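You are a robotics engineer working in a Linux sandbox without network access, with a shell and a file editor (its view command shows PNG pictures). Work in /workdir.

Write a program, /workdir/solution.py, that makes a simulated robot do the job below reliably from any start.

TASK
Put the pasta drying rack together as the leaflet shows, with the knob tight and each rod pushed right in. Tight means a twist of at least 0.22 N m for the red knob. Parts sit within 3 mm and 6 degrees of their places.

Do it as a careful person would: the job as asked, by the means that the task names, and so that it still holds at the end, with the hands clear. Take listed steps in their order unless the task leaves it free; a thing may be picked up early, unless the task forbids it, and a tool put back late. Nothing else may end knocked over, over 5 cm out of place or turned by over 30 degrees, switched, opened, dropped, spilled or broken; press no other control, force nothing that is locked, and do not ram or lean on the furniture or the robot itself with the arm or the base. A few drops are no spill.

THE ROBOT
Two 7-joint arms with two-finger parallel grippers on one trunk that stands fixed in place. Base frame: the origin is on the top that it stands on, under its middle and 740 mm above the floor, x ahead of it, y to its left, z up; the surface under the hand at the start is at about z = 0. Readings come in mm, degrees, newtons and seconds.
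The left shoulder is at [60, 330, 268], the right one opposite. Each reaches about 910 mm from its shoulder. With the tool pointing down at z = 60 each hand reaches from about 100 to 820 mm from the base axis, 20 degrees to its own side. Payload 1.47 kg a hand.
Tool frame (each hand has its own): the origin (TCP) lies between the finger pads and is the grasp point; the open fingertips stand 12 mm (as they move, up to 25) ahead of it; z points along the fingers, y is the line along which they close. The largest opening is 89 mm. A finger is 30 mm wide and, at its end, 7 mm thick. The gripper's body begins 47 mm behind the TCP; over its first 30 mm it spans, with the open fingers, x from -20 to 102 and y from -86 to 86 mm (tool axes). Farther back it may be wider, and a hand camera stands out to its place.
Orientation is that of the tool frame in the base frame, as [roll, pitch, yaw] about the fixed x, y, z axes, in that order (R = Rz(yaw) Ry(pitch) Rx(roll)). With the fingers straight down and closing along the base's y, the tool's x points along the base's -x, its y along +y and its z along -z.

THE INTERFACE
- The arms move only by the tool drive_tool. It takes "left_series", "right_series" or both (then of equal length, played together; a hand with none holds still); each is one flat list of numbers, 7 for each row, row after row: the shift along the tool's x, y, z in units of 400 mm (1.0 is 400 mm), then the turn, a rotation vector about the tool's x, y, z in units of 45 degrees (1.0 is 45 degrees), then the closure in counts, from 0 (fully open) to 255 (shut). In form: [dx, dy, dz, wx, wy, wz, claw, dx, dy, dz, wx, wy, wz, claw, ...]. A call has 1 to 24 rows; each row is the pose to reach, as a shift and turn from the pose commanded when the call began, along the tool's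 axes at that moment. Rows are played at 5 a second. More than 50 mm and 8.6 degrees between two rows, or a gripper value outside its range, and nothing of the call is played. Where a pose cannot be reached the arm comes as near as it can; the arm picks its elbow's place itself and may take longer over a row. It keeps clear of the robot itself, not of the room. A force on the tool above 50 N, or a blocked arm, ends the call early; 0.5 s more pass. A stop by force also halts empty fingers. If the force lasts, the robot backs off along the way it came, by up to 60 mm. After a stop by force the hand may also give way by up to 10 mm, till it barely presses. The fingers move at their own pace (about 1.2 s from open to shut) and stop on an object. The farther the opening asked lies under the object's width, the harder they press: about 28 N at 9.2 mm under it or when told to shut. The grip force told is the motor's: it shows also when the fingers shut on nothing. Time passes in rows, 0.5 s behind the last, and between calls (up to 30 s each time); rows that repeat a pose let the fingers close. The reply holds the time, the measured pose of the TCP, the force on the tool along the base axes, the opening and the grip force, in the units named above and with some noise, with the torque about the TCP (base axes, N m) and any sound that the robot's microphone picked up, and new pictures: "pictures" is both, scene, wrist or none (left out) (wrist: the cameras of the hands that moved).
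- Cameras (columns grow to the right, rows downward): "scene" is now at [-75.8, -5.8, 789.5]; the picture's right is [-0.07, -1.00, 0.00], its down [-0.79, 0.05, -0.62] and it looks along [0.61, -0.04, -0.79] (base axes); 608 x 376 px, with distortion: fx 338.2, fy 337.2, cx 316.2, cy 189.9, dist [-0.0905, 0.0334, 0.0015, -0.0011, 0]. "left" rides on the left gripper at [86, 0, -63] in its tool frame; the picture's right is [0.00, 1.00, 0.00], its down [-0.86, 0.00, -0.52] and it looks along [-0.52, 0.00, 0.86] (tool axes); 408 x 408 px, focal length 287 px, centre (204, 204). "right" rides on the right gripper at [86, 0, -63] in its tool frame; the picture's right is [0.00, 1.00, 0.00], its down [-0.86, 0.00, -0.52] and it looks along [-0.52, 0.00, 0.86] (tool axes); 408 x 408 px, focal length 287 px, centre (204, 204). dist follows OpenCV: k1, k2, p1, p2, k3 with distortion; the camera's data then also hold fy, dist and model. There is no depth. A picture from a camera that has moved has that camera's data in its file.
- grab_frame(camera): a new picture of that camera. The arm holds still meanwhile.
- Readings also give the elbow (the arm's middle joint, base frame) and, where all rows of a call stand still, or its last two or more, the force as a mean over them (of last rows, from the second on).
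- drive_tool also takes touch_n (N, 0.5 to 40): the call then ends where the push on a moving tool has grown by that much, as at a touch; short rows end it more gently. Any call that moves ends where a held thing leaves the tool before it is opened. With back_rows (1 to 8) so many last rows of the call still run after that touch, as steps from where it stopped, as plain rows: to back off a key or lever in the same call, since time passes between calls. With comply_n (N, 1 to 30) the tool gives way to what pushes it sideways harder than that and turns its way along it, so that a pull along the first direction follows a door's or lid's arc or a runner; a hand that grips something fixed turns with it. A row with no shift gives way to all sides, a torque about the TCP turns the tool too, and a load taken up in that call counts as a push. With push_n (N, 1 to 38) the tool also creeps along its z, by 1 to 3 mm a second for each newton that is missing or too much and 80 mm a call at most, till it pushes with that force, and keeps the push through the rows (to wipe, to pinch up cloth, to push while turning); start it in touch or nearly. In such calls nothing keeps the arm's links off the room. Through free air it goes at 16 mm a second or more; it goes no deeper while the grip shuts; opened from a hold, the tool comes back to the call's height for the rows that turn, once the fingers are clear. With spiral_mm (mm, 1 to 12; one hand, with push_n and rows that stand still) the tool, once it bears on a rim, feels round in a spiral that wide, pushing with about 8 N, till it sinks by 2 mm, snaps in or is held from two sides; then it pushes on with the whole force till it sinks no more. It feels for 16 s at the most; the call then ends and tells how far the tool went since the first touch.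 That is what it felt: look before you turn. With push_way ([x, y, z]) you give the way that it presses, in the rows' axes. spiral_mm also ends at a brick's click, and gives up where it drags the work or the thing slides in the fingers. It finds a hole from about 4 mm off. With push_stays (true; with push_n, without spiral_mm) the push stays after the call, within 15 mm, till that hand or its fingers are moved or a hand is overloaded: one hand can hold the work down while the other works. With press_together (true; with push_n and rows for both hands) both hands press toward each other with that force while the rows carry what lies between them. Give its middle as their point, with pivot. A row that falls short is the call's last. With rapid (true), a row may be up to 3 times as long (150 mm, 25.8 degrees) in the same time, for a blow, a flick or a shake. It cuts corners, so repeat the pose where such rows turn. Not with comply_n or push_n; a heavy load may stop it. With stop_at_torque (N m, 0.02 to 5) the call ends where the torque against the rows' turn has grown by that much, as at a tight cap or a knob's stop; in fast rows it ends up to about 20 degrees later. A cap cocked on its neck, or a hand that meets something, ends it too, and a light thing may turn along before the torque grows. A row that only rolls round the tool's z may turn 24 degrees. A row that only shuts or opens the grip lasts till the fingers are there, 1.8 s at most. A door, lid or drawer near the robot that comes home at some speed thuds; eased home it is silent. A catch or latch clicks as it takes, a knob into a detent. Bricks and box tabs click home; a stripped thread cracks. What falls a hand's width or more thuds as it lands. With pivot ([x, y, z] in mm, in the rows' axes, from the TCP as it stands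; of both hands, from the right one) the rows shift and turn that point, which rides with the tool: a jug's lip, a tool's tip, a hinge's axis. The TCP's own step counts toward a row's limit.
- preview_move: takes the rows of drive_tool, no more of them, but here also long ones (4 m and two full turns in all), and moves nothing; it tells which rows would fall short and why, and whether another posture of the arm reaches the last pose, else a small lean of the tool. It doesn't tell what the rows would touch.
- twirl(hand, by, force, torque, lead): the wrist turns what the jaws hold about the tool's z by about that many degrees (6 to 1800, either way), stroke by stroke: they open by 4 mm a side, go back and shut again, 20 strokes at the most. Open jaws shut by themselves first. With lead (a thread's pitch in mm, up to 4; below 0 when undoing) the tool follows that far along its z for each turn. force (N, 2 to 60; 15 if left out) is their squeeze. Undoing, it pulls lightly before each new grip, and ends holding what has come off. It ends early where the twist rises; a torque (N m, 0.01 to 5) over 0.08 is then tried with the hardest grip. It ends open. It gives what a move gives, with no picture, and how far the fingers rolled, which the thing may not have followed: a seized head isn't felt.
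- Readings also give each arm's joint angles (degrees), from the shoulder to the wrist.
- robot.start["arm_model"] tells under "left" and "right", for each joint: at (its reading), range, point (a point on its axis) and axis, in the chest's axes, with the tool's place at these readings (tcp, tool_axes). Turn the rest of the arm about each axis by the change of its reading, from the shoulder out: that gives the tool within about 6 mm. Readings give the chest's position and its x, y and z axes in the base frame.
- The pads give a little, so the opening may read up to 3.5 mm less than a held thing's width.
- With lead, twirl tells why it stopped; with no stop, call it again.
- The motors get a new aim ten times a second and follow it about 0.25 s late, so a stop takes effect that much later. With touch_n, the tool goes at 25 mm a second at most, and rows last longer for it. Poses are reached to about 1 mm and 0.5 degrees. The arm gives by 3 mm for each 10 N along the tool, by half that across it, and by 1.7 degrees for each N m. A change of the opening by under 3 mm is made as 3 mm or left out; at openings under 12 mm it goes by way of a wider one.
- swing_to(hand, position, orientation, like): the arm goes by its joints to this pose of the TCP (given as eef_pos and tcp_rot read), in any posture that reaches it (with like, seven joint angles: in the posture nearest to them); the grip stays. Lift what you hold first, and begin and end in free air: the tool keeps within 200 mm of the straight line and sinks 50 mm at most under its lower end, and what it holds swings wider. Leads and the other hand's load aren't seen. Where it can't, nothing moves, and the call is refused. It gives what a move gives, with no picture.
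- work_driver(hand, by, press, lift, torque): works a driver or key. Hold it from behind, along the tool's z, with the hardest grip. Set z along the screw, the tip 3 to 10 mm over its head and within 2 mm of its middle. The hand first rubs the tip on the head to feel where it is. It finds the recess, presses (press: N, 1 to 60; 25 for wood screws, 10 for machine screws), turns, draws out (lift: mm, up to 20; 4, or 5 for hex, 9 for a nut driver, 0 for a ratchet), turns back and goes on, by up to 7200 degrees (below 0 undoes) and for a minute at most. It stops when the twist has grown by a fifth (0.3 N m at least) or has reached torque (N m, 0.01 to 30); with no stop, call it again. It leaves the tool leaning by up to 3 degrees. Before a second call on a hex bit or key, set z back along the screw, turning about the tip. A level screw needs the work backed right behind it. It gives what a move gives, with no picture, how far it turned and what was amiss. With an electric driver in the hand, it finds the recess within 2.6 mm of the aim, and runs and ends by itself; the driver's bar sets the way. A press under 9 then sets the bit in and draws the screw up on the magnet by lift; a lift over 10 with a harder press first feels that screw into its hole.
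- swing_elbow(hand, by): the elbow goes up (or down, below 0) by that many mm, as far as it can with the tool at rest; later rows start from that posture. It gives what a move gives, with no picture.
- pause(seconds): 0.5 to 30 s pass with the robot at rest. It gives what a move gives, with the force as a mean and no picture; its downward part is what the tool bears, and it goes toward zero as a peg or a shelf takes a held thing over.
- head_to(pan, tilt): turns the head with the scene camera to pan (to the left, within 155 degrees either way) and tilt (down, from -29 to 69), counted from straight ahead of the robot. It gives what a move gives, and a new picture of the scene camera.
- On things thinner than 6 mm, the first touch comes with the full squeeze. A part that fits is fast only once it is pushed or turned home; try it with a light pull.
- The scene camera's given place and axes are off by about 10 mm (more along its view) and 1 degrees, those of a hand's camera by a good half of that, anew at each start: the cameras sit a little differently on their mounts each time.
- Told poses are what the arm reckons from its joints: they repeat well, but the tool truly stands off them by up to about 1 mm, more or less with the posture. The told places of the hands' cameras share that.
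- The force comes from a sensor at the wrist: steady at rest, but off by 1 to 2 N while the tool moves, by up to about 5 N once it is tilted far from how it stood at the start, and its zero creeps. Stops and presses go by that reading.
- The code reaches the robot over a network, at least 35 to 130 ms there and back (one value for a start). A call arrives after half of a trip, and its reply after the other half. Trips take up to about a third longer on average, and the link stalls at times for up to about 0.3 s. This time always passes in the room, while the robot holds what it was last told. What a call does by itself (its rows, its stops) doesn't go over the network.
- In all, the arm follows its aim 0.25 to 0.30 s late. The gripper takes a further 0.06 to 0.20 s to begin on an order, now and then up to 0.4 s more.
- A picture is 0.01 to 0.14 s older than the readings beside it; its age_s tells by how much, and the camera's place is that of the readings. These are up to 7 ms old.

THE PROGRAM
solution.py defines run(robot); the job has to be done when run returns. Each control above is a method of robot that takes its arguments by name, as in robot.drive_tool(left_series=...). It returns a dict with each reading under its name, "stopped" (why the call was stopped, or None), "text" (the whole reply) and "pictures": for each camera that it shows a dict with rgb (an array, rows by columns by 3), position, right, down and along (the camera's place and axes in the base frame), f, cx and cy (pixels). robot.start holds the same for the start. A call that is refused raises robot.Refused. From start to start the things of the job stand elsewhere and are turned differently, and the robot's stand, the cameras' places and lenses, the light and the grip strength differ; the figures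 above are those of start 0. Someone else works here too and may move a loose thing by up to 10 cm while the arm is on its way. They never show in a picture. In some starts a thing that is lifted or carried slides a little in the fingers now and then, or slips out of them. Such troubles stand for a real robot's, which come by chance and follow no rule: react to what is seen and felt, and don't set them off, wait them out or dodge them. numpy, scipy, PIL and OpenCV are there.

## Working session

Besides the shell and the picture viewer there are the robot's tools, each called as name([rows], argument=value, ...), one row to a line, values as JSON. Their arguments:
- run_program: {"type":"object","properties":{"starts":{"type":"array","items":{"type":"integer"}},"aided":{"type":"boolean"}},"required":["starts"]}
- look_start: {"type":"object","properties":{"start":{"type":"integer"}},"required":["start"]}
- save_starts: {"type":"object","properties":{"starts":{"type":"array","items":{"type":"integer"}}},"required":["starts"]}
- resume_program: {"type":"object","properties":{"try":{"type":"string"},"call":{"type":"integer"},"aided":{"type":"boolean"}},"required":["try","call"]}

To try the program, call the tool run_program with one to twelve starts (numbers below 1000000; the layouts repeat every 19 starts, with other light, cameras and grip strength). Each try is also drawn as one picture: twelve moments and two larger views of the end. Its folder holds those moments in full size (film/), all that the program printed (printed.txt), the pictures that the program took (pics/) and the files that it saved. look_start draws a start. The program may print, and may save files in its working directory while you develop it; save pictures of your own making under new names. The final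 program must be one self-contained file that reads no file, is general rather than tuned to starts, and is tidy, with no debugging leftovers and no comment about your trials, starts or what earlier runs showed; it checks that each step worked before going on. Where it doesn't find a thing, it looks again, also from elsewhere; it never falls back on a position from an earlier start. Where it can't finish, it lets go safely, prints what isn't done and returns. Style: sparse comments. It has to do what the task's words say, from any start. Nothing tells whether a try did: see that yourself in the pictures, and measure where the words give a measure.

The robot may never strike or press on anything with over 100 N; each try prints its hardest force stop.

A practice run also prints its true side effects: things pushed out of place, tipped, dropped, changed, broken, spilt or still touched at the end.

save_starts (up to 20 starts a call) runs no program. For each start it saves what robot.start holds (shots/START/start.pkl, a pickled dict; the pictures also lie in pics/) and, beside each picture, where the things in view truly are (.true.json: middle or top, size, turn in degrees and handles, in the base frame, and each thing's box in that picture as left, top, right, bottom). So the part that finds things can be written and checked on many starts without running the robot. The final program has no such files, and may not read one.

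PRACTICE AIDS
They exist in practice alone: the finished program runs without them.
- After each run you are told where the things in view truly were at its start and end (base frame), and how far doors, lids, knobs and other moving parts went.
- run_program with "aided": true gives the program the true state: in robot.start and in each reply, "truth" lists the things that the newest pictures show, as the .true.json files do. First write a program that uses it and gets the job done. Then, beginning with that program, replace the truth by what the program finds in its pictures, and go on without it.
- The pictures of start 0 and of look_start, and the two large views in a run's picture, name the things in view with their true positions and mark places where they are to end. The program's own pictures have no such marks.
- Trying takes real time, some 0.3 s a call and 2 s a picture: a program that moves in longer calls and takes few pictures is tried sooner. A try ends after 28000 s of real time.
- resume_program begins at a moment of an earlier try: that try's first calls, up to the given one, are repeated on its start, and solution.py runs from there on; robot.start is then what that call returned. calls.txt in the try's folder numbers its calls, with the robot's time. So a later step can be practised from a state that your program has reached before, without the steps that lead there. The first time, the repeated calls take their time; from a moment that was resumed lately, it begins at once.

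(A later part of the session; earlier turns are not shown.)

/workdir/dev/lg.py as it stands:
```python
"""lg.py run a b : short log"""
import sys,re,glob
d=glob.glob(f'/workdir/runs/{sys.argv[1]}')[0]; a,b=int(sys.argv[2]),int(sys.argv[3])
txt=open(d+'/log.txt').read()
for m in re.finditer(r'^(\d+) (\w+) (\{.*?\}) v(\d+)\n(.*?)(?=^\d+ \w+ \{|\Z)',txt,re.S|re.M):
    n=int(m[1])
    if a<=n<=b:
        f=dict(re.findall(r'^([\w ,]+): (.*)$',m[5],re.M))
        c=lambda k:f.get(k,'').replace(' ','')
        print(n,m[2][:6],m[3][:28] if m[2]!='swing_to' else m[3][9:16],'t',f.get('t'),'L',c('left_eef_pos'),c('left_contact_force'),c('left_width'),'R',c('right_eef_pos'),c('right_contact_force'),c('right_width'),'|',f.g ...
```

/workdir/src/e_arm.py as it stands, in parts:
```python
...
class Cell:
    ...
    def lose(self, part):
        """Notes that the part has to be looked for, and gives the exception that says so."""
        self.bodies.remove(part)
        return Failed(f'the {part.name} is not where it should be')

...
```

run_program(starts=[19,20,23,24,27,30,51,33,36,40])

```text
start 19: the program ran to its end; ended at 906 s after 413 calls; force stops 0; side effects: none; picture: runs/060_start19/film.png
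truly, at the start (base frame, mm): notched foot middle [548.0, 57.0, 12.0], turned -29.0 degrees; arched foot middle [388.0, -280.0, 22.0], turned 90.0 degrees; rack post middle [464.0, -261.0, 35.0], turned -180.0 degrees; pale hub middle [553.0, -450.0, 26.0], turned -148.0 degrees; drying rod middle [648.0, 327.0, 27.0], turned -3.0 degrees; drying rod middle [611.0, 329.0, 27.0], turned -3.0 degrees; drying rod middle [573.0, 331.0, 27.0], turned -3.0 degrees; drying rod middle [535.0, 332.0, 27.0], turned -3.0 degrees; red collar middle [639.0, -407.0, 18.0], turned -35.0 degrees; dark hub middle [553.0, -275.0, 29.0], turned 90.0 degrees; drying rod middle [497.0, 334.0, 27.0], turned -3.0 degrees; drying rod middle [459.0, 336.0, 27.0], turned -3.0 degrees; drying rod middle [421.0, 337.0, 27.0], turned -3.0 degrees; drying rod middle [383.0, 339.0, 27.0], turned -3.0 degrees; brass washer middle [638.0, -320.0, 19.0], turned 90.0 degrees; red knob middle [644.0, -267.0, 26.0], turned 100.0 degrees
truly, at the end (base frame, mm): notched foot middle [480.0, 36.0, 12.0], turned -45.0 degrees; arched foot middle [481.0, 36.0, 12.0], turned 45.0 degrees; rack post middle [480.0, 36.0, 135.0], turned 135.0 degrees; pale hub middle [480.0, 36.0, 180.0], turned 135.0 degrees; drying rod middle [648.0, 327.0, 27.0], turned -3.0 degrees; drying rod middle [611.0, 329.0, 27.0], turned -3.0 degrees; drying rod middle [573.0, 331.0, 27.0], turned -3.0 degrees; drying rod middle [535.0, 332.0, 27.0], turned -3.0 degrees; red collar middle [486.0, -37.0, 17.0], turned 156.0 degrees; dark hub middle [553.0, -275.0, 29.0], turned 90.0 degrees; drying rod middle [497.0, 334.0, 27.0], turned -3.0 degrees; drying rod middle [459.0, 336.0, 27.0], turned -3.0 degrees; drying rod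 middle [421.0, 337.0, 27.0], turned -3.0 degrees; drying rod middle [383.0, 339.0, 27.0], turned -3.0 degrees; brass washer middle [638.0, -320.0, 19.0], turned 90.0 degrees; red knob middle [644.0, -267.0, 26.0], turned 100.0 degrees
Stopped, because the collar cannot be reached. Not done: fitting the collar, fitting the dark hub, fitting the washer, fitting the knob, tightening the knob, finding the bores, putting in rod 1, putting in rod 2, putting in rod 3, putting in rod 4, putting in rod 5, putting in rod 6, putting in rod 7, putting in rod 8, making sure that all rods are right in.

start 20: the program ran to its end; ended at 1566 s after 669 calls; force stops 0; side effects: none; picture: runs/060_start20/film.png
truly, at the start (base frame, mm): notched foot middle [556.0, 123.0, 12.0], turned 179.0 degrees; arched foot middle [388.0, -280.0, 22.0], turned 90.0 degrees; rack post middle [464.0, -261.0, 35.0], turned -180.0 degrees; pale hub middle [539.0, -394.0, 29.0], turned -5.0 degrees; drying rod middle [660.0, 313.0, 27.0], turned 2.0 degrees; drying rod middle [622.0, 312.0, 27.0], turned 2.0 degrees; drying rod middle [584.0, 310.0, 27.0], turned 2.0 degrees; drying rod middle [546.0, 309.0, 27.0], turned 2.0 degrees; red collar middle [490.0, -86.0, 18.0], turned -114.0 degrees; dark hub middle [553.0, -275.0, 29.0], turned 90.0 degrees; drying rod middle [508.0, 307.0, 27.0], turned 2.0 degrees; drying rod middle [470.0, 306.0, 27.0], turned 2.0 degrees; drying rod middle [432.0, 305.0, 27.0], turned 2.0 degrees; drying rod middle [394.0, 303.0, 27.0], turned 2.0 degrees; brass washer middle [638.0, -320.0, 19.0], turned 90.0 degrees; red knob middle [659.0, -193.0, 26.0], turned 0.0 degrees
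truly, at the end (base frame, mm): notched foot middle [479.0, 36.0, 12.0], turned 137.0 degrees; arched foot middle [479.0, 36.0, 12.0], turned -133.0 degrees; rack post middle [479.0, 36.0, 135.0], turned 135.0 degrees; pale hub middle [479.0, 36.0, 180.0], turned -43.0 degrees; drying rod middle [412.0, 97.0, 171.0], turned -124.0 degrees; drying rod middle [622.0, 312.0, 27.0], turned 2.0 degrees; drying rod middle [584.0, 310.0, 27.0], turned 2.0 degrees; drying rod middle [546.0, 309.0, 27.0], turned 2.0 degrees; red collar middle [478.0, 36.0, 207.0], turned -133.0 degrees; dark hub middle [478.0, 36.0, 234.0], turned 137.0 degrees; drying rod middle [508.0, 307.0, 27.0], turned 2.0 degrees; drying rod middle [470.0, 306.0, 27.0], turned 2.0 degrees; drying rod middle [432.0, 305.0, 27.0], turned 2.0 degrees; drying rod middle [394.0, 303.0, 27.0], turned 2.0 degrees; brass washer middle [478.0, 36.0, 254.0], turned 137.0 degrees; red knob middle [479.0, 36.0, 271.0], turned -33.0 degrees

start 23: the program ran to its end; ended at 755 s after 315 calls; force stops 0; side effects: none; picture: runs/060_start23/film.png
truly, at the start (base frame, mm): notched foot middle [518.0, -67.0, 12.0], turned 143.0 degrees; arched foot middle [388.0, -380.0, 22.0], turned 90.0 degrees; rack post middle [464.0, -361.0, 35.0], turned -180.0 degrees; pale hub middle [583.0, -546.0, 27.0], turned 100.0 degrees; drying rod middle [632.0, 209.0, 27.0], turned -2.0 degrees; drying rod middle [594.0, 211.0, 27.0], turned -2.0 degrees; drying rod middle [556.0, 212.0, 27.0], turned -2.0 degrees; drying rod middle [518.0, 213.0, 27.0], turned -2.0 degrees; red collar middle [524.0, -188.0, 18.0], turned 87.0 degrees; dark hub middle [553.0, -375.0, 29.0], turned 90.0 degrees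; drying rod middle [480.0, 214.0, 27.0], turned -2.0 degrees; drying rod middle [442.0, 216.0, 27.0], turned -2.0 degrees; drying rod middle [404.0, 217.0, 27.0], turned -2.0 degrees; drying rod middle [366.0, 218.0, 27.0], turned -2.0 degrees; brass washer middle [638.0, -420.0, 19.0], turned 90.0 degrees; red knob middle [633.0, -295.0, 26.0], turned -48.0 degrees
truly, at the end (base frame, mm): notched foot middle [472.0, -38.0, 12.0], turned 132.0 degrees; arched foot middle [472.0, -38.0, 12.0], turned 42.0 degrees; rack post middle [472.0, -38.0, 135.0], turned 132.0 degrees; pale hub middle [472.0, -38.0, 180.0], turned -138.0 degrees; drying rod middle [632.0, 209.0, 27.0], turned -2.0 degrees; drying rod middle [594.0, 211.0, 27.0], turned -2.0 degrees; drying rod middle [556.0, 212.0, 27.0], turned -2.0 degrees; drying rod middle [518.0, 213.0, 27.0], turned -2.0 degrees; red collar middle [504.0, -228.0, 8.0], turned 87.0 degrees; dark hub middle [538.0, -444.0, 29.0], turned 94.0 degrees; drying rod middle [480.0, 214.0, 27.0], turned -2.0 degrees; drying rod middle [442.0, 216.0, 27.0], turned -2.0 degrees; drying rod middle [404.0, 217.0, 27.0], turned -2.0 degrees; drying rod middle [366.0, 218.0, 27.0], turned -2.0 degrees; brass washer middle [627.0, -482.0, 19.0], turned 94.0 degrees; red knob middle [612.0, -358.0, 26.0], turned -44.0 degrees
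Stopped, because the collar cannot be reached. Not done: fitting the collar, fitting the dark hub, fitting the washer, fitting the knob, tightening the knob, finding the bores, putting in rod 1, putting in rod 2, putting in rod 3, putting in rod 4, putting in rod 5, putting in rod 6, putting in rod 7, putting in rod 8, making sure that all rods are right in.

start 24: the program ran to its end; ended at 1455 s after 617 calls; force stops 0; side effects: none; picture: runs/060_start24/film.png
truly, at the start (base frame, mm): notched foot middle [562.0, 13.0, 12.0], turned -14.0 degrees; arched foot middle [388.0, -280.0, 22.0], turned 90.0 degrees; rack post middle [464.0, -261.0, 35.0], turned -180.0 degrees; pale hub middle [580.0, -431.0, 29.0], turned 29.0 degrees; drying rod middle [645.0, 265.0, 27.0], turned 4.0 degrees; drying rod middle [607.0, 262.0, 27.0], turned 4.0 degrees; drying rod middle [569.0, 259.0, 27.0], turned 4.0 degrees; drying rod middle [532.0, 256.0, 27.0], turned 4.0 degrees; red collar middle [537.0, -130.0, 18.0], turned 155.0 degrees; dark hub middle [553.0, -275.0, 29.0], turned 90.0 degrees; drying rod middle [494.0, 253.0, 27.0], turned 4.0 degrees; drying rod middle [456.0, 251.0, 27.0], turned 4.0 degrees; drying rod middle [418.0, 248.0, 27.0], turned 4.0 degrees; drying rod middle [380.0, 245.0, 27.0], turned 4.0 degrees; brass washer middle [638.0, -320.0, 19.0], turned 90.0 degrees; red knob middle [651.0, -240.0, 26.0], turned -31.0 degrees
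truly, at the end (base frame, mm): notched foot middle [494.0, 17.0, 12.0], turned -43.0 degrees; arched foot middle [494.0, 17.0, 12.0], turned -133.0 degrees; rack post middle [494.0, 17.0, 135.0], turned 135.0 degrees; pale hub middle [494.0, 17.0, 180.0], turned 137.0 degrees; drying rod middle [561.0, -43.0, 172.0], turned -134.0 degrees; drying rod middle [607.0, 262.0, 27.0], turned 4.0 degrees; drying rod middle [569.0, 259.0, 27.0], turned 4.0 degrees; drying rod middle [531.0, 256.0, 27.0], turned 4.0 degrees; red collar middle [494.0, 17.0, 207.0], turned 137.0 degrees; dark hub middle [494.0, 17.0, 234.0], turned 136.0 degrees; drying rod middle [494.0, 253.0, 27.0], turned 4.0 degrees; drying rod middle [456.0, 251.0, 27.0], turned 4.0 degrees; drying rod middle [418.0, 248.0, 27.0], turned 4.0 degrees; drying rod middle [380.0, 245.0, 27.0], turned 4.0 degrees; brass washer middle [493.0, 17.0, 254.0], turned 47.0 degrees; red knob middle [494.0, 17.0, 271.0], turned 25.0 degrees

start 27: the program ran to its end; ended at 1201 s after 510 calls; force stops 0; side effects: none; picture: runs/060_start27/film.png
truly, at the start (base frame, mm): notched foot middle [574.0, -59.0, 12.0], turned -7.0 degrees; arched foot middle [388.0, -380.0, 22.0], turned 90.0 degrees; rack post middle [464.0, -361.0, 35.0], turned -180.0 degrees; pale hub middle [556.0, -544.0, 27.0], turned 138.0 degrees; drying rod middle [642.0, 168.0, 27.0], turned 2.0 degrees; drying rod middle [604.0, 167.0, 27.0], turned 2.0 degrees; drying rod middle [566.0, 165.0, 27.0], turned 2.0 degrees; drying rod middle [528.0, 164.0, 27.0], turned 2.0 degrees; red collar middle [557.0, -210.0, 18.0], turned -154.0 degrees; dark hub middle [553.0, -375.0, 29.0], turned 90.0 degrees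; drying rod middle [490.0, 163.0, 27.0], turned 2.0 degrees; drying rod middle [453.0, 161.0, 27.0], turned 2.0 degrees; drying rod middle [415.0, 160.0, 27.0], turned 2.0 degrees; drying rod middle [377.0, 159.0, 27.0], turned 2.0 degrees; brass washer middle [638.0, -420.0, 19.0], turned 90.0 degrees; red knob middle [667.0, -360.0, 26.0], turned 147.0 degrees
truly, at the end (base frame, mm): notched foot middle [470.0, -81.0, 12.0], turned 45.0 degrees; arched foot middle [470.0, -81.0, 12.0], turned 135.0 degrees; rack post middle [470.0, -81.0, 135.0], turned 134.0 degrees; pale hub middle [470.0, -81.0, 180.0], turned -135.0 degrees; drying rod middle [405.0, -18.0, 171.0], turned -133.0 degrees; drying rod middle [604.0, 167.0, 27.0], turned 2.0 degrees; drying rod middle [566.0, 165.0, 27.0], turned 2.0 degrees; drying rod middle [528.0, 164.0, 27.0], turned 2.0 degrees; red collar middle [470.0, -81.0, 207.0], turned -135.0 degrees; dark hub middle [470.0, -81.0, 234.0], turned 134.0 degrees; drying rod middle [490.0, 163.0, 27.0], turned 2.0 degrees; drying rod middle [452.0, 161.0, 27.0], turned 2.0 degrees; drying rod middle [414.0, 160.0, 27.0], turned 2.0 degrees; drying rod middle [376.0, 159.0, 27.0], turned 2.0 degrees; brass washer middle [469.0, -80.0, 254.0], turned 138.0 degrees; red knob middle [470.0, -81.0, 271.0], turned 106.0 degrees

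start 30: the program ran to its end; ended at 1746 s after 509 calls; force stops 0; side effects: pr hub1 on the floor; picture: runs/060_start30/film.png
truly, at the start (base frame, mm): notched foot middle [450.0, 103.0, 12.0], turned -153.0 degrees; arched foot middle [388.0, -180.0, 22.0], turned 90.0 degrees; rack post middle [464.0, -161.0, 35.0], turned -180.0 degrees; pale hub middle [552.0, -340.0, 28.0], turned 108.0 degrees; drying rod middle [630.0, 416.0, 27.0], turned -1.0 degrees; drying rod middle [592.0, 417.0, 27.0], turned -1.0 degrees; drying rod middle [554.0, 417.0, 27.0], turned -1.0 degrees; drying rod middle [516.0, 417.0, 27.0], turned -1.0 degrees; red collar middle [574.0, -21.0, 18.0], turned 1.0 degrees; dark hub middle [553.0, -175.0, 29.0], turned 90.0 degrees; drying rod middle [478.0, 418.0, 27.0], turned -1.0 degrees; drying rod middle [440.0, 418.0, 27.0], turned -1.0 degrees; drying rod middle [402.0, 418.0, 27.0], turned -1.0 degrees; drying rod middle [364.0, 419.0, 27.0], turned -1.0 degrees; brass washer middle [638.0, -220.0, 19.0], turned 90.0 degrees; red knob middle [638.0, -130.0, 26.0], turned 90.0 degrees
truly, at the end (base frame, mm): notched foot middle [477.0, 139.0, 12.0], turned -135.0 degrees; arched foot middle [477.0, 139.0, 12.0], turned -44.0 degrees; rack post middle [477.0, 139.0, 135.0], turned 136.0 degrees; pale hub middle [232.0, -483.0, -704.0], turned -160.0 degrees; drying rod middle [630.0, 416.0, 27.0], turned -1.0 degrees; drying rod middle [592.0, 417.0, 27.0], turned -1.0 degrees; drying rod middle [554.0, 417.0, 27.0], turned -1.0 degrees; drying rod middle [516.0, 417.0, 27.0], turned -1.0 degrees; red collar middle [570.0, 11.0, 18.0], turned 2.0 degrees; dark hub middle [551.0, -143.0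, 29.0], turned 91.0 degrees; drying rod middle [478.0, 418.0, 27.0], turned -1.0 degrees; drying rod middle [440.0, 418.0, 27.0], turned -1.0 degrees; drying rod middle [402.0, 418.0, 27.0], turned -1.0 degrees; drying rod middle [364.0, 419.0, 27.0], turned -1.0 degrees; brass washer middle [636.0, -187.0, 19.0], turned 91.0 degrees; red knob middle [635.0, -97.0, 26.0], turned 91.0 degrees
Stopped, because the pale hub was not found. Not done: fitting the pale hub, fitting the collar, fitting the dark hub, fitting the washer, fitting the knob, tightening the knob, finding the bores, putting in rod 1, putting in rod 2, putting in rod 3, putting in rod 4, putting in rod 5, putting in rod 6, putting in rod 7, putting in rod 8, making sure that all rods are right in.

start 51: the program ran to its end; ended at 474 s after 221 calls; force stops 0; side effects: none; picture: runs/060_start51/film.png
truly, at the start (base frame, mm): notched foot middle [465.0, -29.0, 12.0], turned -112.0 degrees; arched foot middle [614.0, -348.0, 22.0], turned 135.0 degrees; rack post middle [654.0, -281.0, 35.0], turned -135.0 degrees; pale hub middle [875.0, -304.0, 29.0], turned 1.0 degrees; drying rod middle [381.0, 229.0, 27.0], turned 45.0 degrees; drying rod middle [354.0, 202.0, 27.0], turned 45.0 degrees; drying rod middle [327.0, 175.0, 27.0], turned 45.0 degrees; drying rod middle [300.0, 148.0, 27.0], turned 45.0 degrees; red collar middle [686.0, -3.0, 14.0], turned -87.0 degrees; dark hub middle [727.0, -228.0, 29.0], turned 135.0 degrees; drying rod middle [273.0, 122.0, 27.0], turned 45.0 degrees; drying rod middle [246.0, 95.0, 27.0], turned 45.0 degrees; drying rod middle [219.0, 68.0, 27.0], turned 45.0 degrees; drying rod middle [192.0, 41.0, 27.0], turned 45.0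 degrees; brass washer middle [819.0, -199.0, 19.0], turned 135.0 degrees; red knob middle [755.0, -136.0, 26.0], turned 135.0 degrees
truly, at the end (base frame, mm): notched foot middle [505.0, -5.0, 12.0], turned -89.0 degrees; arched foot middle [505.0, -4.0, 12.0], turned -180.0 degrees; rack post middle [505.0, -4.0, 135.0], turned 91.0 degrees; pale hub middle [964.0, -305.0, 19.0], turned -176.0 degrees; drying rod middle [381.0, 229.0, 27.0], turned 45.0 degrees; drying rod middle [354.0, 202.0, 27.0], turned 45.0 degrees; drying rod middle [327.0, 175.0, 27.0], turned 45.0 degrees; drying rod middle [300.0, 148.0, 27.0], turned 45.0 degrees; red collar middle [686.0, -3.0, 14.0], turned -87.0 degrees; dark hub middle [727.0, -228.0, 29.0], turned 135.0 degrees; drying rod middle [273.0, 122.0, 27.0], turned 45.0 degrees; drying rod middle [246.0, 95.0, 27.0], turned 45.0 degrees; drying rod middle [219.0, 68.0, 27.0], turned 45.0 degrees; drying rod middle [192.0, 41.0, 27.0], turned 45.0 degrees; brass washer middle [819.0, -199.0, 19.0], turned 135.0 degrees; red knob middle [755.0, -136.0, 26.0], turned 135.0 degrees
Stopped, because the pale hub cannot be reached. Not done: fitting the pale hub, fitting the collar, fitting the dark hub, fitting the washer, fitting the knob, tightening the knob, finding the bores, putting in rod 1, putting in rod 2, putting in rod 3, putting in rod 4, putting in rod 5, putting in rod 6, putting in rod 7, putting in rod 8, making sure that all rods are right in.

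start 33: the program ran to its end; ended at 1356 s after 567 calls; force stops 0; side effects: none; picture: runs/060_start33/film.png
truly, at the start (base frame, mm): notched foot middle [493.0, -77.0, 12.0], turned -161.0 degrees; arched foot middle [388.0, -380.0, 22.0], turned 90.0 degrees; rack post middle [464.0, -361.0, 35.0], turned -180.0 degrees; pale hub middle [553.0, -534.0, 29.0], turned 81.0 degrees; drying rod middle [649.0, 173.0, 27.0], turned -2.0 degrees; drying rod middle [611.0, 174.0, 27.0], turned -2.0 degrees; drying rod middle [573.0, 176.0, 27.0], turned -2.0 degrees; drying rod middle [535.0, 177.0, 27.0], turned -2.0 degrees; red collar middle [430.0, -192.0, 18.0], turned -101.0 degrees; dark hub middle [553.0, -375.0, 29.0], turned 90.0 degrees; drying rod middle [497.0, 178.0, 27.0], turned -2.0 degrees; drying rod middle [459.0, 180.0, 27.0], turned -2.0 degrees; drying rod middle [421.0, 181.0, 27.0], turned -2.0 degrees; drying rod middle [383.0, 183.0, 27.0], turned -2.0 degrees; brass washer middle [638.0, -420.0, 19.0], turned 90.0 degrees; red knob middle [645.0, -357.0, 26.0], turned -159.0 degrees
truly, at the end (base frame, mm): notched foot middle [461.0, -71.0, 12.0], turned -139.0 degrees; arched foot middle [461.0, -71.0, 12.0], turned -48.0 degrees; rack post middle [461.0, -71.0, 135.0], turned 130.0 degrees; pale hub middle [461.0, -71.0, 180.0], turned 42.0 degrees; drying rod middle [527.0, -9.0, 171.0], turned -49.0 degrees; drying rod middle [611.0, 174.0, 27.0], turned -2.0 degrees; drying rod middle [573.0, 176.0, 27.0], turned -2.0 degrees; drying rod middle [535.0, 177.0, 27.0], turned -2.0 degrees; red collar middle [461.0, -71.0, 207.0], turned -50.0 degrees; dark hub middle [461.0, -71.0, 234.0], turned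 -51.0 degrees; drying rod middle [497.0, 179.0, 27.0], turned -2.0 degrees; drying rod middle [459.0, 180.0, 27.0], turned -2.0 degrees; drying rod middle [421.0, 181.0, 27.0], turned -2.0 degrees; drying rod middle [383.0, 183.0, 27.0], turned -2.0 degrees; brass washer middle [461.0, -70.0, 254.0], turned 99.0 degrees; red knob middle [461.0, -71.0, 271.0], turned 89.0 degrees

start 36: the program ran to its end; ended at 2252 s after 1465 calls; force stops 0; side effects: none; picture: runs/060_start36/film.png
truly, at the start (base frame, mm): notched foot middle [523.0, -30.0, 12.0], turned 10.0 degrees; arched foot middle [388.0, -330.0, 22.0], turned 90.0 degrees; rack post middle [464.0, -311.0, 35.0], turned -180.0 degrees; pale hub middle [553.0, -435.0, 29.0], turned 90.0 degrees; drying rod middle [660.0, 270.0, 27.0], turned 2.0 degrees; drying rod middle [622.0, 269.0, 27.0], turned 2.0 degrees; drying rod middle [584.0, 267.0, 27.0], turned 2.0 degrees; drying rod middle [546.0, 266.0, 27.0], turned 2.0 degrees; red collar middle [663.0, -147.0, 18.0], turned -104.0 degrees; dark hub middle [553.0, -325.0, 29.0], turned 90.0 degrees; drying rod middle [508.0, 265.0, 27.0], turned 2.0 degrees; drying rod middle [470.0, 263.0, 27.0], turned 2.0 degrees; drying rod middle [432.0, 262.0, 27.0], turned 2.0 degrees; drying rod middle [394.0, 261.0, 27.0], turned 2.0 degrees; brass washer middle [638.0, -370.0, 19.0], turned 90.0 degrees; red knob middle [655.0, -274.0, 26.0], turned 102.0 degrees
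truly, at the end (base frame, mm): notched foot middle [472.0, 7.0, 12.0], turned 139.0 degrees; arched foot middle [472.0, 7.0, 12.0], turned -131.0 degrees; rack post middle [472.0, 7.0, 135.0], turned 139.0 degrees; pale hub middle [555.0, -436.0, 46.0], turned -29.0 degrees; drying rod middle [660.0, 270.0, 27.0], turned 2.0 degrees; drying rod middle [622.0, 269.0, 27.0], turned 2.0 degrees; drying rod middle [584.0, 267.0, 27.0], turned 2.0 degrees; drying rod middle [546.0, 266.0, 27.0], turned 2.0 degrees; red collar middle [663.0, -147.0, 18.0], turned -104.0 degrees; dark hub middle [553.0, -325.0, 29.0], turned 90.0 degrees; drying rod middle [508.0, 265.0, 27.0], turned 2.0 degrees; drying rod middle [470.0, 263.0, 27.0], turned 2.0 degrees; drying rod middle [432.0, 262.0, 27.0], turned 2.0 degrees; drying rod middle [394.0, 261.0, 27.0], turned 2.0 degrees; brass washer middle [638.0, -370.0, 19.0], turned 90.0 degrees; red knob middle [655.0, -274.0, 26.0], turned 102.0 degrees
Stopped, because the pale hub does not go on. Not done: fitting the pale hub, fitting the collar, fitting the dark hub, fitting the washer, fitting the knob, tightening the knob, finding the bores, putting in rod 1, putting in rod 2, putting in rod 3, putting in rod 4, putting in rod 5, putting in rod 6, putting in rod 7, putting in rod 8, making sure that all rods are right in.

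start 40: the program ran to its end; ended at 2370 s after 1600 calls; force stops 0; side effects: none; picture: runs/060_start40/film.png
truly, at the start (base frame, mm): notched foot middle [548.0, 68.0, 12.0], turned -8.0 degrees; arched foot middle [388.0, -280.0, 22.0], turned 90.0 degrees; rack post middle [464.0, -261.0, 35.0], turned -180.0 degrees; pale hub middle [553.0, -385.0, 29.0], turned 90.0 degrees; drying rod middle [654.0, 342.0, 27.0], turned 7.0 degrees; drying rod middle [616.0, 338.0, 27.0], turned 7.0 degrees; drying rod middle [578.0, 333.0, 27.0], turned 7.0 degrees; drying rod middle [541.0, 329.0, 27.0], turned 7.0 degrees; red collar middle [656.0, -388.0, 18.0], turned 136.0 degrees; dark hub middle [553.0, -275.0, 29.0], turned 90.0 degrees; drying rod middle [503.0, 324.0, 27.0], turned 7.0 degrees; drying rod middle [465.0, 320.0, 27.0], turned 7.0 degrees; drying rod middle [427.0, 315.0, 27.0], turned 7.0 degrees; drying rod middle [390.0, 311.0, 27.0], turned 7.0 degrees; brass washer middle [638.0, -320.0, 19.0], turned 90.0 degrees; red knob middle [663.0, -199.0, 26.0], turned -129.0 degrees
truly, at the end (base frame, mm): notched foot middle [475.0, 36.0, 12.0], turned -45.0 degrees; arched foot middle [475.0, 36.0, 12.0], turned -135.0 degrees; rack post middle [476.0, 36.0, 135.0], turned 135.0 degrees; pale hub middle [476.0, 36.0, 180.0], turned -135.0 degrees; drying rod middle [654.0, 342.0, 27.0], turned 7.0 degrees; drying rod middle [616.0, 338.0, 27.0], turned 7.0 degrees; drying rod middle [578.0, 333.0, 27.0], turned 7.0 degrees; drying rod middle [541.0, 329.0, 27.0], turned 7.0 degrees; red collar middle [476.0, 36.0, 207.0], turned 134.0 degrees; dark hub middle [558.0, -237.0, 29.0], turned 120.0 degrees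; drying rod middle [503.0, 324.0, 27.0], turned 7.0 degrees; drying rod middle [465.0, 320.0, 27.0], turned 7.0 degrees; drying rod middle [427.0, 315.0, 27.0], turned 7.0 degrees; drying rod middle [390.0, 311.0, 27.0], turned 7.0 degrees; brass washer middle [638.0, -320.0, 19.0], turned 90.0 degrees; red knob middle [663.0, -199.0, 26.0], turned -129.0 degrees
Stopped, because the dark hub does not go on. Not done: fitting the dark hub, fitting the washer, fitting the knob, tightening the knob, finding the bores, putting in rod 1, putting in rod 2, putting in rod 3, putting in rod 4, putting in rod 5, putting in rod 6, putting in rod 7, putting in rod 8, making sure that all rods are right in.
```

```bash
cd /workdir/runs; for s in 19 23 30 51; do echo "=== $s"; sed -n '/== 4 /,$p' 060_start$s/notes.txt | grep "LA[YI]\|MISHAP\|find \|take \|put down\|touched\|wide\|FORCED\| ! " | grep -v "0.00$" | sed 's/stopped.*measured one/left the tool/; s/is not where it should be/lost/; s/  */ /g; s/ v[0-9]*\]/]/; s/| None |//' | cut -c1-135 | awk '!(/cannot be reached/ && c++>0)' | head -34; done
```

```text
=== 19
[205] LAY pale hub 90
[208] take pale hub: right cost 5.2 w34 tilt 21 seen 0.82 [ 0.64 0.75 0.07 -0.03 0.02 -0.29]
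[220] put down [ 0.52 -0.83 -3.9 -0.02 -0.19 -0.1 ]
[231] find pale hub at [ 553.28 -452.59 0. ] 0.81 [ 542.4 -470.37 36.33] [0.5 0.87 0. ]
[235] LAY pale hub 180
[238] take pale hub: right cost 15.8 w72 tilt 25 seen 0.84 [-0.01 -0.46 0.07 -0.21 -0.34 -0.2 ]
[251] put down [ 0.18 -0.31 0.86 0.03 0.06 0.12]
[262] find pale hub at [ 552.16 -454.03 0. ] 0.86 [ 551.37 -453.06 38.36] [ 0. 0.01 -1. ]
[266] LAID pale hub [ 0. 0. -1.]
[269] take pale hub: right cost 4.1 w72 tilt 30 seen 0.83 [ 0.12 -0.72 0.15 -0.27 -0.02 0.44]
[281] put down [ 0.64 -0.46 5.77 -0.07 -0.02 0.02]
[283] MISHAP Failed('the pale hub lost')  fit_part < build
[291] find pale hub at [ 552.11 -453.42 0. ] 0.86 [ 524.12 -507.23 38.55] [-0.01 -0.01 -1. ]
[298] take pale hub: right cost 4.5 w72 tilt 30 seen 0.64 [ 1.34 -0.29 0.11 0.12 -0.1 -3.58]
[310] put down [ 0.28 0.51 -3.68 -0.1 0.03 0.11]
[312] MISHAP Failed('the pale hub lost')  fit_part < build
[320] find pale hub at [ 524.34 -506.66 0. ] 0.64 [ 530.45 -489.71 37.68] [-0.5 -0.87 -0. ]
[329] take pale hub: right cost 11.9 w34 tilt 57 seen 0.86 [-0.68 -1.21 -0.32 0.09 -0.54 -0.4 ]
[367] take collar: right cost 3.9 w34 tilt 1 seen 0.84 [ 0.07 0.92 -0.41 -0.08 0.31 0.34]
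[376] ! swing_to heard: thud
[376] ! swing_to left the tool
[376] MISHAP Failed('the collar lost') | left the tool | check_hold < act < _drop_act < swing < follow < bring < lower_on < fit_part < 
[386] find collar at [489.47 -91.24 0. ] 0.82 [482.97 -45.19 15.78] [ 0.42 0.91 -0.02]
[391] MISHAP Failed('the collar cannot be reached')  take < lower_on < fit_part < build
=== 23
[175] LAY pale hub 90
[181] take pale hub: right cost 5.5 w34 tilt 12 seen 0.08 [-0.22 1.4 -0.16 0.29 -0. 0.19]
[181] MISHAP Failed('the pale hub lost')  take < _lay < begin
[190] find pale hub at [ 581.91 -546.34 0. ] 0.89 [ 581.51 -614.93 6.95] [ 0.01 -0.21 0.98]
[198] take pale hub: right cost 4.4 w34 tilt 13 seen 0.91 [-0.39 0.02 0.37 -0.12 -0.11 0.2 ]
[233] take collar: right cost 2.8 w34 tilt 1 seen 0.10 [-3.83 -0.13 0.35 0.04 -0.44 0.33]
[233] MISHAP Failed('the collar lost')  take < lower_on < fit_part < build
[265] find collar at [ 414.8 -249.97 -1.18] 0.61 [ 495.73 -227.41 16.94] [ 0.94 -0.06 0.35]
[283] MISHAP Failed('the collar was not found')  find_again < find_part < recover < build
[292] find collar at [ 502.2 -229.06 0. ] 0.93 [ 505.03 -229.43 2.45] [-0. 0.01 1. ]
[296] MISHAP Failed('the collar cannot be reached')  take < lower_on < fit_part < build
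=== 30
[161] LAY pale hub 90
[164] take pale hub: right cost 4.5 w34 tilt 29 seen 0.84 [ 0.11 0.15 0.15 -0.21 -0.02 -1.06]
[176] put down [ 0.05 0.68 6.64 0.05 -0.13 0.14]
[181] ! swing_to heard: thud
[221] MISHAP Failed('the pale hub was not found')  find_again < find_part < recover < _lay < begin
[264] MISHAP Failed('the pale hub was not found')  find_again < find_part < recover < build
[305] MISHAP Failed('the pale hub was not found')  find_again < find_part < recover < build
[347] MISHAP Failed('the pale hub was not found')  find_again < find_part < recover < build
[359] find pale hub at [630.34 -95.08 0.17] 0.65 [570.23 4.82 -4.16] [0.02 0.07 1. ]
[367] take pale hub: left cost 4.0 w34 tilt 1 seen 0.49 [-0.22 0.24 0.04 0.57 -0.1 -0. ]
[376] MISHAP Failed('the pale hub lost')  take < lower_on < fit_part < build
[421] MISHAP Failed('the pale hub was not found')  find_again < find_part < recover < build
[464] MISHAP Failed('the pale hub was not found')  find_again < find_part < recover < build
[507] MISHAP Failed('the pale hub was not found')  find_again < find_part < recover < build
=== 51
[159] LAY pale hub 90
[164] take pale hub: right cost 14.6 w34 tilt 48 seen 0.87 [-0.57 0.84 1.19 0.46 0.06 0.38]
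[182] put down [ 0.17 -0.49 -2.42 -0.03 -0.26 -0.17]
[194] find pale hub at [ 876.86 -304.24 0. ] 0.87 [ 965.27 -303.33 0.29] [-0.01 -0. 1. ]
[194] LAY pale hub 180
[194] MISHAP Failed('the pale hub cannot be reached')  take < _lay < begin
```

```bash
cd /workdir/runs; for s in 36 40 20 24 27 33; do echo "=== $s"; sed -n '/== 4 /,$p' 060_start$s/notes.txt | grep "LA[YI]\|MISHAP\|find \|take [pdk]\|put down\|touched\|wide\|FORCED\| ! " | grep -v "0.00$" | sed 's/stopped.*measured one/left the tool/; s/is not where it should be/lost/; s/  */ /g; s/ v[0-9]*\]/]/; s/| None |//; s/ at \[[^]]*\]//; s/\(seen [0-9.]*\) .*/\1/; s/right cost//; s/put down \[[^ ]* *[^ ]* *\([^ ]*\) .*/put down \1/' | cut -c1-95 | grep -v "lost')  fit_part < build\|LAY" | awk '!(/does not go on/ && c++>0)' | head -36 | paste -sd'|' | sed 's/|/ | /g'; done
```

```text
=== 36
[226] take pale hub:  4.3 w34 tilt 25 seen 0.87 | [238] put down -0.19 | [250] find pale hub 0.83 [ 546.99 -453.85 46.75] [ 0.5 0.87 -0. ] | [257] take pale hub:  15.3 w72 tilt 25 seen 0.78 | [270] put down 0.99 | [280] find pale hub 0.81 [ 555.87 -436.22 48.25] [ 0.01 0. -1. ] | [284] LAID pale hub [ 0. 0. -1.] | [287] take pale hub:  3.8 w72 tilt 30 seen 0.60 | [299] put down 0.37 | [310] find pale hub 0.63 [ 566.78 -420.91 46.57] [-0.5 -0.87 -0. ] | [319] take pale hub:  7.9 w34 tilt 43 seen 0.64 | [508] MISHAP Failed('the pale hub does not go on')  lower_on < fit_part < build | [1461] put down 0.38
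=== 40
[187] take pale hub:  5.7 w34 tilt 25 seen 0.89 | [201] put down 0.69 | [213] find pale hub 0.83 [ 575.53 -346.42 46.06] [-1. 0.07 0. ] | [223] take pale hub:  19.2 w72 tilt 30 seen 0.81 | [234] put down 0.38 | [248] find pale hub 0.85 [ 556.08 -345.66 47.72] [ 0.01 -0.01 -1. ] | [252] LAID pale hub [ 0. -0. -1.] | [255] take pale hub:  4.6 w72 tilt 30 seen 0.78 | [275] put down -3.81 | [286] find pale hub 0.83 [ 544.16 -361.22 45.77] [0.5 0.86 0. ] | [293] take pale hub:  10.8 w72 tilt 45 seen 0.86 | [365] take dark hub:  4.6 w34 tilt 25 seen 0.90 | [378] put down -0.86 | [389] find dark hub 0.66 [ 565.62 -290.43 44.49] [-0.5 0.87 -0. ] | [400] take dark hub:  6.5 w72 tilt 60 seen 0.68 | [456] MISHAP Failed('the right arm finds no way')  follow < bring < put_down < _lay < begin | [467] put down 0.08 | [478] find dark hub 0.67 [ 547.45 -258.14 44.37] [ 0.5 -0.87 0. ] | [486] take dark hub:  8.9 w34 tilt 44 seen 0.65 | [669] MISHAP Failed('the dark hub does not go on')  lower_on < fit_part < build | [1587] put down 0.04
=== 20
[187] take pale hub:  4.5 w34 tilt 25 seen 0.83 | [199] put down -3.52 | [211] find pale hub 0.78 [ 524.66 -408.67 46.91] [0.5 0.86 0. ] | [218] take pale hub:  5.3 w72 tilt 45 seen 0.83 | [235] put down 0.24 | [246] find pale hub 0.79 [ 533.07 -390.99 49.02] [ 0. 0. -1.] | [250] LAID pale hub [ 0. 0. -1.] | [253] take pale hub:  3.8 w72 tilt 30 seen 0.78 | [265] put down -1.03 | [276] find pale hub 0.69 [ 522.48 -406.33 46.74] [0.5 0.87 0.01] | [283] take pale hub:  7.6 w34 tilt 42 seen 0.84 | [360] take dark hub:  4.2 w34 tilt 25 seen 0.83 | [372] put down -0.26 | [384] find dark hub 0.65 [ 539.39 -258.71 44.79] [ 0.5 -0.86 -0. ] | [391] take dark hub:  6.6 w72 tilt 45 seen 0.79 | [404] put down 0.64 | [415] find dark hub 0.80 [ 547.93 -275.76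 47.11] [ 0. -0. -1.] | [419] LAID dark hub [-0. -0. -1.] | [422] take dark hub:  3.6 w72 tilt 30 seen 0.61 | [439] put down -3.42 | [449] find dark hub 0.80 [ 550.2 -293.88 45.17] [-0.5 0.87 0. ] | [456] take dark hub:  8.2 w34 tilt 50 seen 0.86 | [512] take knob:  7.8 w34 tilt 26 seen 0.74 | [515] touched on the way None [-0.35 1.09 -0.61 0.12 0.23 0.29] | [516] MISHAP Failed('the knob lost')  take < _lay < begin | [524] find knob 0.82 [ 560.39 -206.9 9.45] [ 0. -0.01 1. ] | [531] take knob:  3.1 w34 tilt 1 seen 0.64 | [575] ! twirl stopped: the twist at the wrist rose to the torque asked for | [577] ! drive_tool left the tool | [603] FORCED withdraw rod 1 | [613] put down -0.55 | [615] MISHAP Failed('the rod 1 lost')  _forced < insert < fit_rod < build | [623] find rod 1 0.83 [660.28 312.49 27.15] [-0.04 1. 0. ]
=== 24
[164] take pale hub:  4.7 w34 tilt 25 seen 0.90 | [176] put down -0.1 | [187] find pale hub 0.88 [ 528.13 -502.13 0.02] [ 0. -0. 1.] | [191] MISHAP Failed('the pale hub cannot be reached')  take < _lay < begin | [194] take pale hub:  3.1 w34 tilt 0 seen 0.88 | [259] take dark hub:  4.2 w34 tilt 25 seen 0.89 | [271] put down -3.4 | [281] find dark hub 0.66 [ 544.51 -257.28 44.35] [ 0.51 -0.86 -0. ] | [288] take dark hub:  5.4 w72 tilt 45 seen 0.76 | [307] put down 0.22 | [317] find dark hub 0.82 [ 553. -273.64 47.4 ] [-0. -0. -1.] | [321] LAID dark hub [-0. 0. -1.] | [324] take dark hub:  3.7 w72 tilt 30 seen 0.62 | [341] put down -3.15 | [351] find dark hub 0.85 [ 564.33 -289.45 44.64] [-0.5 0.87 -0. ] | [358] take dark hub:  7.2 w34 tilt 42 seen 0.83 | [426] take knob:  7.3 w34 tilt 23 seen 0.67 | [438] put down 2.09 | [449] find knob 0.77 [ 660.67 -223.12 18.65] [-0.47 -0.8 0.38] | [453] MISHAP Failed('the knob cannot be reached')  take < _lay < begin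 | [456] take knob:  8.0 w34 tilt 26 seen 0.79 | [516] ! twirl stopped: the twist at the wrist rose to the torque asked for | [546] FORCED withdraw rod 1 | [561] put down -2.68 | [563] MISHAP Failed('the rod 1 lost')  _forced < insert < fit_rod < build | [571] find rod 1 0.73 [645.22 264.45 26.12] [-0.08 1. 0. ]
=== 27
[166] take pale hub:  5.7 w34 tilt 12 seen 0.11 | [166] MISHAP Failed('the pale hub lost')  take < _lay < begin | [177] find pale hub 0.89 [ 556.75 -610.87 8.42] [ 0.03 -0.23 0.97] | [188] take pale hub:  2.6 w34 tilt 14 seen 0.85 | [218] MISHAP Failed('the collar lost')  take < lower_on < fit_part < build | [226] find collar 0.90 [ 519.39 -280.35 8.62] [ 0.01 -0.02 1. ] | [267] take dark hub:  4.9 w34 tilt 25 seen 0.15 | [267] MISHAP Failed('the dark hub lost')  take < _lay < begin | [275] find dark hub 0.85 [ 534.23 -445.66 9.16] [-0. 0. 1.] | [282] take dark hub:  1.1 w34 tilt 0 seen 0.85 | [310] MISHAP Failed('the washer lost')  take < lower_on < fit_part < build | [320] find washer 0.91 [ 623.99 -480.03 17.58] [-0. 0. 1.] | [359] take knob:  7.0 w34 tilt 27 seen 0.14 | [359] MISHAP Failed('the knob lost')  take < _lay < begin | [367] find knob 0.92 [ 645.48 -417.43 9.32] [0.01 0.02 1. ] | [374] take knob:  1.1 w34 tilt 3 seen 0.59 | [417] ! twirl stopped: the twist at the wrist rose to the torque asked for | [445] FORCED withdraw rod 1 | [455] put down -0.11 | [457] MISHAP Failed('the rod 1 lost')  _forced < insert < fit_rod < build | [465] find rod 1 0.77 [643.48 167.81 26.88] [-0.04 1. 0. ]
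=== 33
[155] take pale hub:  5.2 w34 tilt 26 seen 0.84 | [167] put down -0.54 | [179] find pale hub 0.80 [ 608.84 -583.86 0.5 ] [-0.01 0. 1. ] | [183] MISHAP Failed('the pale hub cannot be reached')  take < _lay < begin | [189] take pale hub:  3.9 w34 tilt 0 seen 0.79 | [251] take dark hub:  5.5 w34 tilt 26 seen 0.81 | [263] put down -3.96 | [278] find dark hub 0.63 [ 560.19 -357.06 44.41] [-0.5 -0.87 -0. ] | [285] take dark hub:  5.9 w72 tilt 48 seen 0.66 | [297] put down 0.22 | [307] find dark hub 0.80 [ 550.5 -373.45 46.78] [ 0.02 -0.01 -1. ] | [311] LAID dark hub [ 0.01 -0. -1. ] | [314] take dark hub:  4.1 w72 tilt 30 seen 0.61 | [325] put down -3.98 | [336] find dark hub 0.80 [ 563.27 -359.99 43.59] [-0.51 -0.86 -0. ] | [344] take dark hub:  7.1 w34 tilt 52 seen 0.82 | [405] take knob:  8.3 w34 tilt 45 seen 0.47 | [405] MISHAP Failed('the knob lost')  take < _lay < begin | [414] find knob 0.87 [ 645.68 -357.52 9.58] [0. 0.01 1. ] | [421] take knob:  1.4 w34 tilt 2 seen 0.70 | [472] ! twirl stopped: the twist at the wrist rose to the torque asked for | [474] ! drive_tool left the tool | [501] FORCED withdraw rod 1 | [510] put down 0.17 | [512] MISHAP Failed('the rod 1 lost')  _forced < insert < fit_rod < build | [520] find rod 1 0.68 [650.69 172.02 24.65] [0.04 1. 0. ]
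```

```bash
cd /workdir/runs; for s in 27 30; do echo "=== $s"; sed -n '/== 3 /,/== 4 /p' 060_start$s/notes.txt | grep "MISHAP\|find \|take \|put down\|touched\|wide\|FORCED\|withdr\| ! \|closely" | sed 's/stopped.*measured one/left the tool/; s/is not where it should be/lost/; s/  */ /g; s/ v[0-9]*\]/]/; s/| None |//' | cut -c1-135; done; cd ../dev; python3 lg.py 060_start27 112 140 2>&1 | grep -v grab_f | cut -c1-150
```

```text
=== 27
[80] take post: right cost 1.8 w15.2 tilt 35 seen 0.73 [1.58 1. 0.07 0.25 0.11 0.21]
[100] FORCED withdraw post
[105] withdrawn [ 490.9 -100.9 392.6]
[109] put down [ 1.64 -0.4 -2.38 -0.98 -0.07 0.43]
[111] MISHAP Failed('the post lost')  _forced < line_up < lower_on < fit_part < build
[120] find post at [ 465.02 -361.13 0. ] 0.83 [ 464.79 -492.92 56.59] [-0.01 0.99 -0.17]
[124] closely 0.82 [ 0.14 0.64 0.09 0.03 -0.06 0.02]
[127] take post: right cost 9.3 w15.2 tilt 0 seen 0.78 [-0.2 0.01 -0.22 0.13 -0.61 0.08]
[158] ! drive_tool left the tool
=== 30
[79] take post: right cost 5.0 w15.2 tilt 25 seen 0.74 [ 0.79 -0.06 1.03 -0.23 0.66 0.08]
[100] FORCED withdraw post
[107] withdrawn [500.6 108.9 388.6]
[112] put down [-0.81 -0.33 0.46 -0.08 0.02 -0.28]
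[114] MISHAP Failed('the post lost')  _forced < line_up < lower_on < fit_part < build
[122] find post at [ 463.78 -161.64 0. ] 0.79 [ 463.34 -295.79 35.22] [ 0. 1. -0.]
[126] closely 0.80 [-0.04 0.03 -0.16 0.03 2.23 -0.03]
[129] take post: right cost 6.0 w15.2 tilt 25 seen 0.70 [-0.04 -0.78 0.28 -0.16 1.8 -0.06]
112 swing_ 'left', t 246.3 L [410.8,66.9,179.9] [0.5,0.0,0.2] 88.8 R [467.3,-264.4,80.1] [0.4,0.2,0.3] 30.0 |  
114 swing_ 'right' t 250.9 L [411.0,66.9,179.7] [0.2,0.2,0.2] 88.8 R [401.2,-166.4,215.8] [0.7,-0.2,-0.4] 30.0 |  
116 swing_ 'right' t 253.6 L [410.8,67.2,179.7] [0.1,0.0,0.0] 88.8 R [425.8,-371.2,231.1] [0.0,0.1,-0.3] 30.0 |  
118 swing_ 'left', t 256.7 L [400.9,418.9,397.4] [0.0,0.1,0.0] 88.8 R [425.8,-370.9,231.1] [0.2,-0.2,-0.3] 30.0 |  
119 swing_ 'right' t 261.0 L [400.8,419.1,397.5] [0.0,0.0,0.1] 88.8 R [483.8,-369.8,233.9] [0.5,-0.1,-0.3] 30.0 |  
121 swing_ 'right' t 269.4 L [400.8,419.2,397.5] [-0.1,0.1,0.0] 88.8 R [522.6,-360.7,188.8] [0.2,-0.1,-0.4] 30.0 |  
123 swing_ 'right' t 272.9 L [400.8,419.1,397.5] [-0.1,0.1,0.0] 88.8 R [421.0,-320.4,188.6] [0.6,0.2,-0.2] 30.0 |  
125 drive_ {} t 276.4 L [400.8,419.1,397.5] [0.0,0.1,0.0] 88.8 R [421.1,-320.4,189.8] [0.7,0.2,-0.1] 36.1 |  
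126 swing_ 'right' t 278.1 L [400.8,419.1,397.5] [0.0,0.2,0.0] 88.8 R [463.2,-303.2,103.2] [0.4,0.0,-0.6] 36.1 |  
128 drive_ {} t 279.2 L [400.8,419.0,397.5] [0.0,0.1,0.1] 88.8 R [462.2,-303.8,83.3] [0.2,0.3,-0.2] 36.1 |  
129 drive_ {'touch_n': 5} t 281.6 L [400.8,419.1,397.5] [0.0,0.1,0.1] 88.8 R [463.0,-303.6,39.2] [0.6,0.1,-0.4] 36.1 |  
131 drive_ {} t 283.5 L [400.8,419.1,397.5] [-0.1,0.1,0.1] 88.8 R [463.0,-303.4,39.4] [1.0,0.2,-0.4] 16.0 |  
132 drive_ {} t 285.1 L [400.9,419.0,397.5] [0.1,0.1,0.1] 88.8 R [463.3,-303.1,79.5] [0.7,0.0,-1.2] 16.0 |  
134 drive_ {} t 286.6 L [400.9,419.0,397.5] [0.0,0.2,0.1] 88.8 R [462.5,-285.5,94.5] [0.9,0.0,-1.2] 16.0 |  
135 swing_ 'right' t 313.7 L [400.8,419.1,397.5] [-0.1,0.1,0.1] 88.8 R [444.1,-190.9,156.4] [-0.2,-0.1,-1.8] 16.0 |  
136 swing_ 'right' t 315.5 L [400.8,419.2,397.5] [0.0,0.0,0.2] 88.8 R [479.1,-89.2,253.2] [-0.9,-0.3,-1.8] 16.0 |  
137 drive_ {} t 317.3 L [399.6,420.2,397.7] [0.2,0.1,0.0] 88.8 R [478.9,-89.4,253.0] [-0.9,0.1,-1.8] 16.0 |  
138 swing_ 'left', t 325.0 L [483.2,-5.3,78.7] [0.1,0.3,0.1] 88.8 R [478.8,-89.3,253.0] [-0.9,0.0,-1.9] 16.0 |  
140 drive_ {} t 326.1 L [483.2,-5.2,78.9] [0.1,0.2,0.1] 88.8 R [478.8,-89.3,253.0] [-0.9,-0.1,-2.0] 16.0 |  
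```

```bash
cd /workdir/dev; python3 lg.py 060_start27 94 112 2>&1 | grep -v grab_f | sed 's/ L \[.* R / R /' | cut -c1-190; echo; python3 lg.py 060_start30 100 114 2>&1 | grep -v grab_f | sed 's/ L \[.* R / R /'| cut -c1-190; sed -n '/FORCED withdraw post/,/MISHAP/p' ../runs/060_start27/notes.txt | cut -c1-150; grep -n "^\[[0-9]* v" ../runs/060_start27/notes.txt | sed -n '/take post/p' | head -2
```

```text
94 drive_ {} t 201.9 R [477.3,-87.4,264.1] [-0.8,-0.3,-1.7] 16.0 |  
95 swing_ 'left', t 205.7 R [477.2,-87.4,264.0] [-0.6,-0.1,-1.8] 16.0 |  
96 swing_ 'left', t 207.2 R [477.3,-87.4,264.0] [-0.5,-0.4,-1.9] 16.0 |  
97 swing_ 'left', t 211.5 R [477.3,-87.4,264.0] [-0.6,-0.2,-1.7] 16.0 |  
98 swing_ 'left', t 214.1 R [477.3,-87.4,264.0] [-0.7,-0.4,-2.0] 16.0 |  
101 drive_ {} t 217.8 R [490.8,-100.9,392.3] [-0.4,-0.2,-2.0] 16.0 |  
102 swing_ 'left', t 220.4 R [490.9,-100.8,392.5] [-0.3,-0.5,-2.1] 16.0 |  
104 swing_ 'left', t 222.7 R [490.9,-100.9,392.6] [-0.5,-0.3,-2.0] 16.0 |  
106 swing_ 'right' t 235.1 R [465.1,-294.1,92.4] [0.5,-0.2,-0.3] 16.0 |  
108 drive_ {'touch_n': 5} t 237.6 R [464.4,-295.6,58.9] [0.5,-0.1,0.1] 16.0 |  
109 drive_ {'touch_n': 3} t 240.2 R [464.9,-295.4,41.1] [0.5,-0.2,2.0] 16.0 |  
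110 drive_ {} t 241.6 R [464.7,-295.4,41.0] [0.5,-0.2,0.7] 30.0 |  
111 drive_ {'touch_n': 8} t 244.2 R [467.4,-264.3,80.5] [0.2,-0.1,0.2] 30.0 |  
112 swing_ 'left', t 246.3 R [467.3,-264.4,80.1] [0.4,0.2,0.3] 30.0 |  

101 drive_ {} t 216.4 R [500.2,109.4,388.8] [1.3,-0.7,2.3] 16.1 |  
102 swing_ 'left', t 218.2 R [500.2,109.5,388.7] [1.3,-0.7,2.2] 16.1 |  
103 swing_ 'left', t 219.4 R [500.1,109.5,388.7] [1.4,-0.7,2.3] 16.1 |  
104 swing_ 'left', t 224.8 R [500.6,109.1,388.6] [1.4,-0.7,2.2] 16.1 |  
106 swing_ 'left', t 227.6 R [500.6,108.9,388.6] [1.4,-0.8,2.3] 16.1 |  
108 swing_ 'right' t 249.9 R [443.8,-64.5,118.5] [-0.2,0.0,-0.3] 16.1 |  
109 swing_ 'right' t 250.9 R [464.1,-97.6,91.9] [-0.4,-0.2,-0.4] 16.1 |  
111 drive_ {'touch_n': 5} t 253.5 R [463.9,-98.6,60.3] [-0.3,0.0,-0.2] 16.1 |  
112 drive_ {'touch_n': 3} t 255.9 R [464.5,-98.4,47.7] [-0.3,-0.1,0.6] 16.1 |  
113 drive_ {} t 257.3 R [464.5,-98.4,47.6] [-0.2,0.0,0.5] 29.9 |  
114 drive_ {'touch_n': 8} t 260.0 R [466.7,-77.4,92.8] [-0.2,-0.1,0.4] 29.9 |  
[100 v34] FORCED withdraw post
[105 v36]    0.84/0.84/473: notc 0.85 arch 0.83 [-0.28 -0.15  0.02  0.12  0.11 -0.  ]
[105 v36]   withdrawn [ 490.9 -100.9  392.6]
[107 v37]  width 16.0 in hand 0.76 0.71 [ 7.61  2.15  7.85 -0.8   3.19 -0.09]
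[109 v37]  put down [ 1.64 -0.4  -2.38 -0.98 -0.07  0.43]
[111 v37] MISHAP Failed('the post is not where it should be') | None | _forced < line_up < lower_on < fit_part < build
34:[80 v29] take post: right cost 1.8 w15.2 tilt 35 seen 0.73 [1.58 1.   0.07 0.25 0.11 0.21]
51:[127 v44] take post: right cost 9.3 w15.2 tilt 0 seen 0.78 [-0.2   0.01 -0.22  0.13 -0.61  0.08]
```

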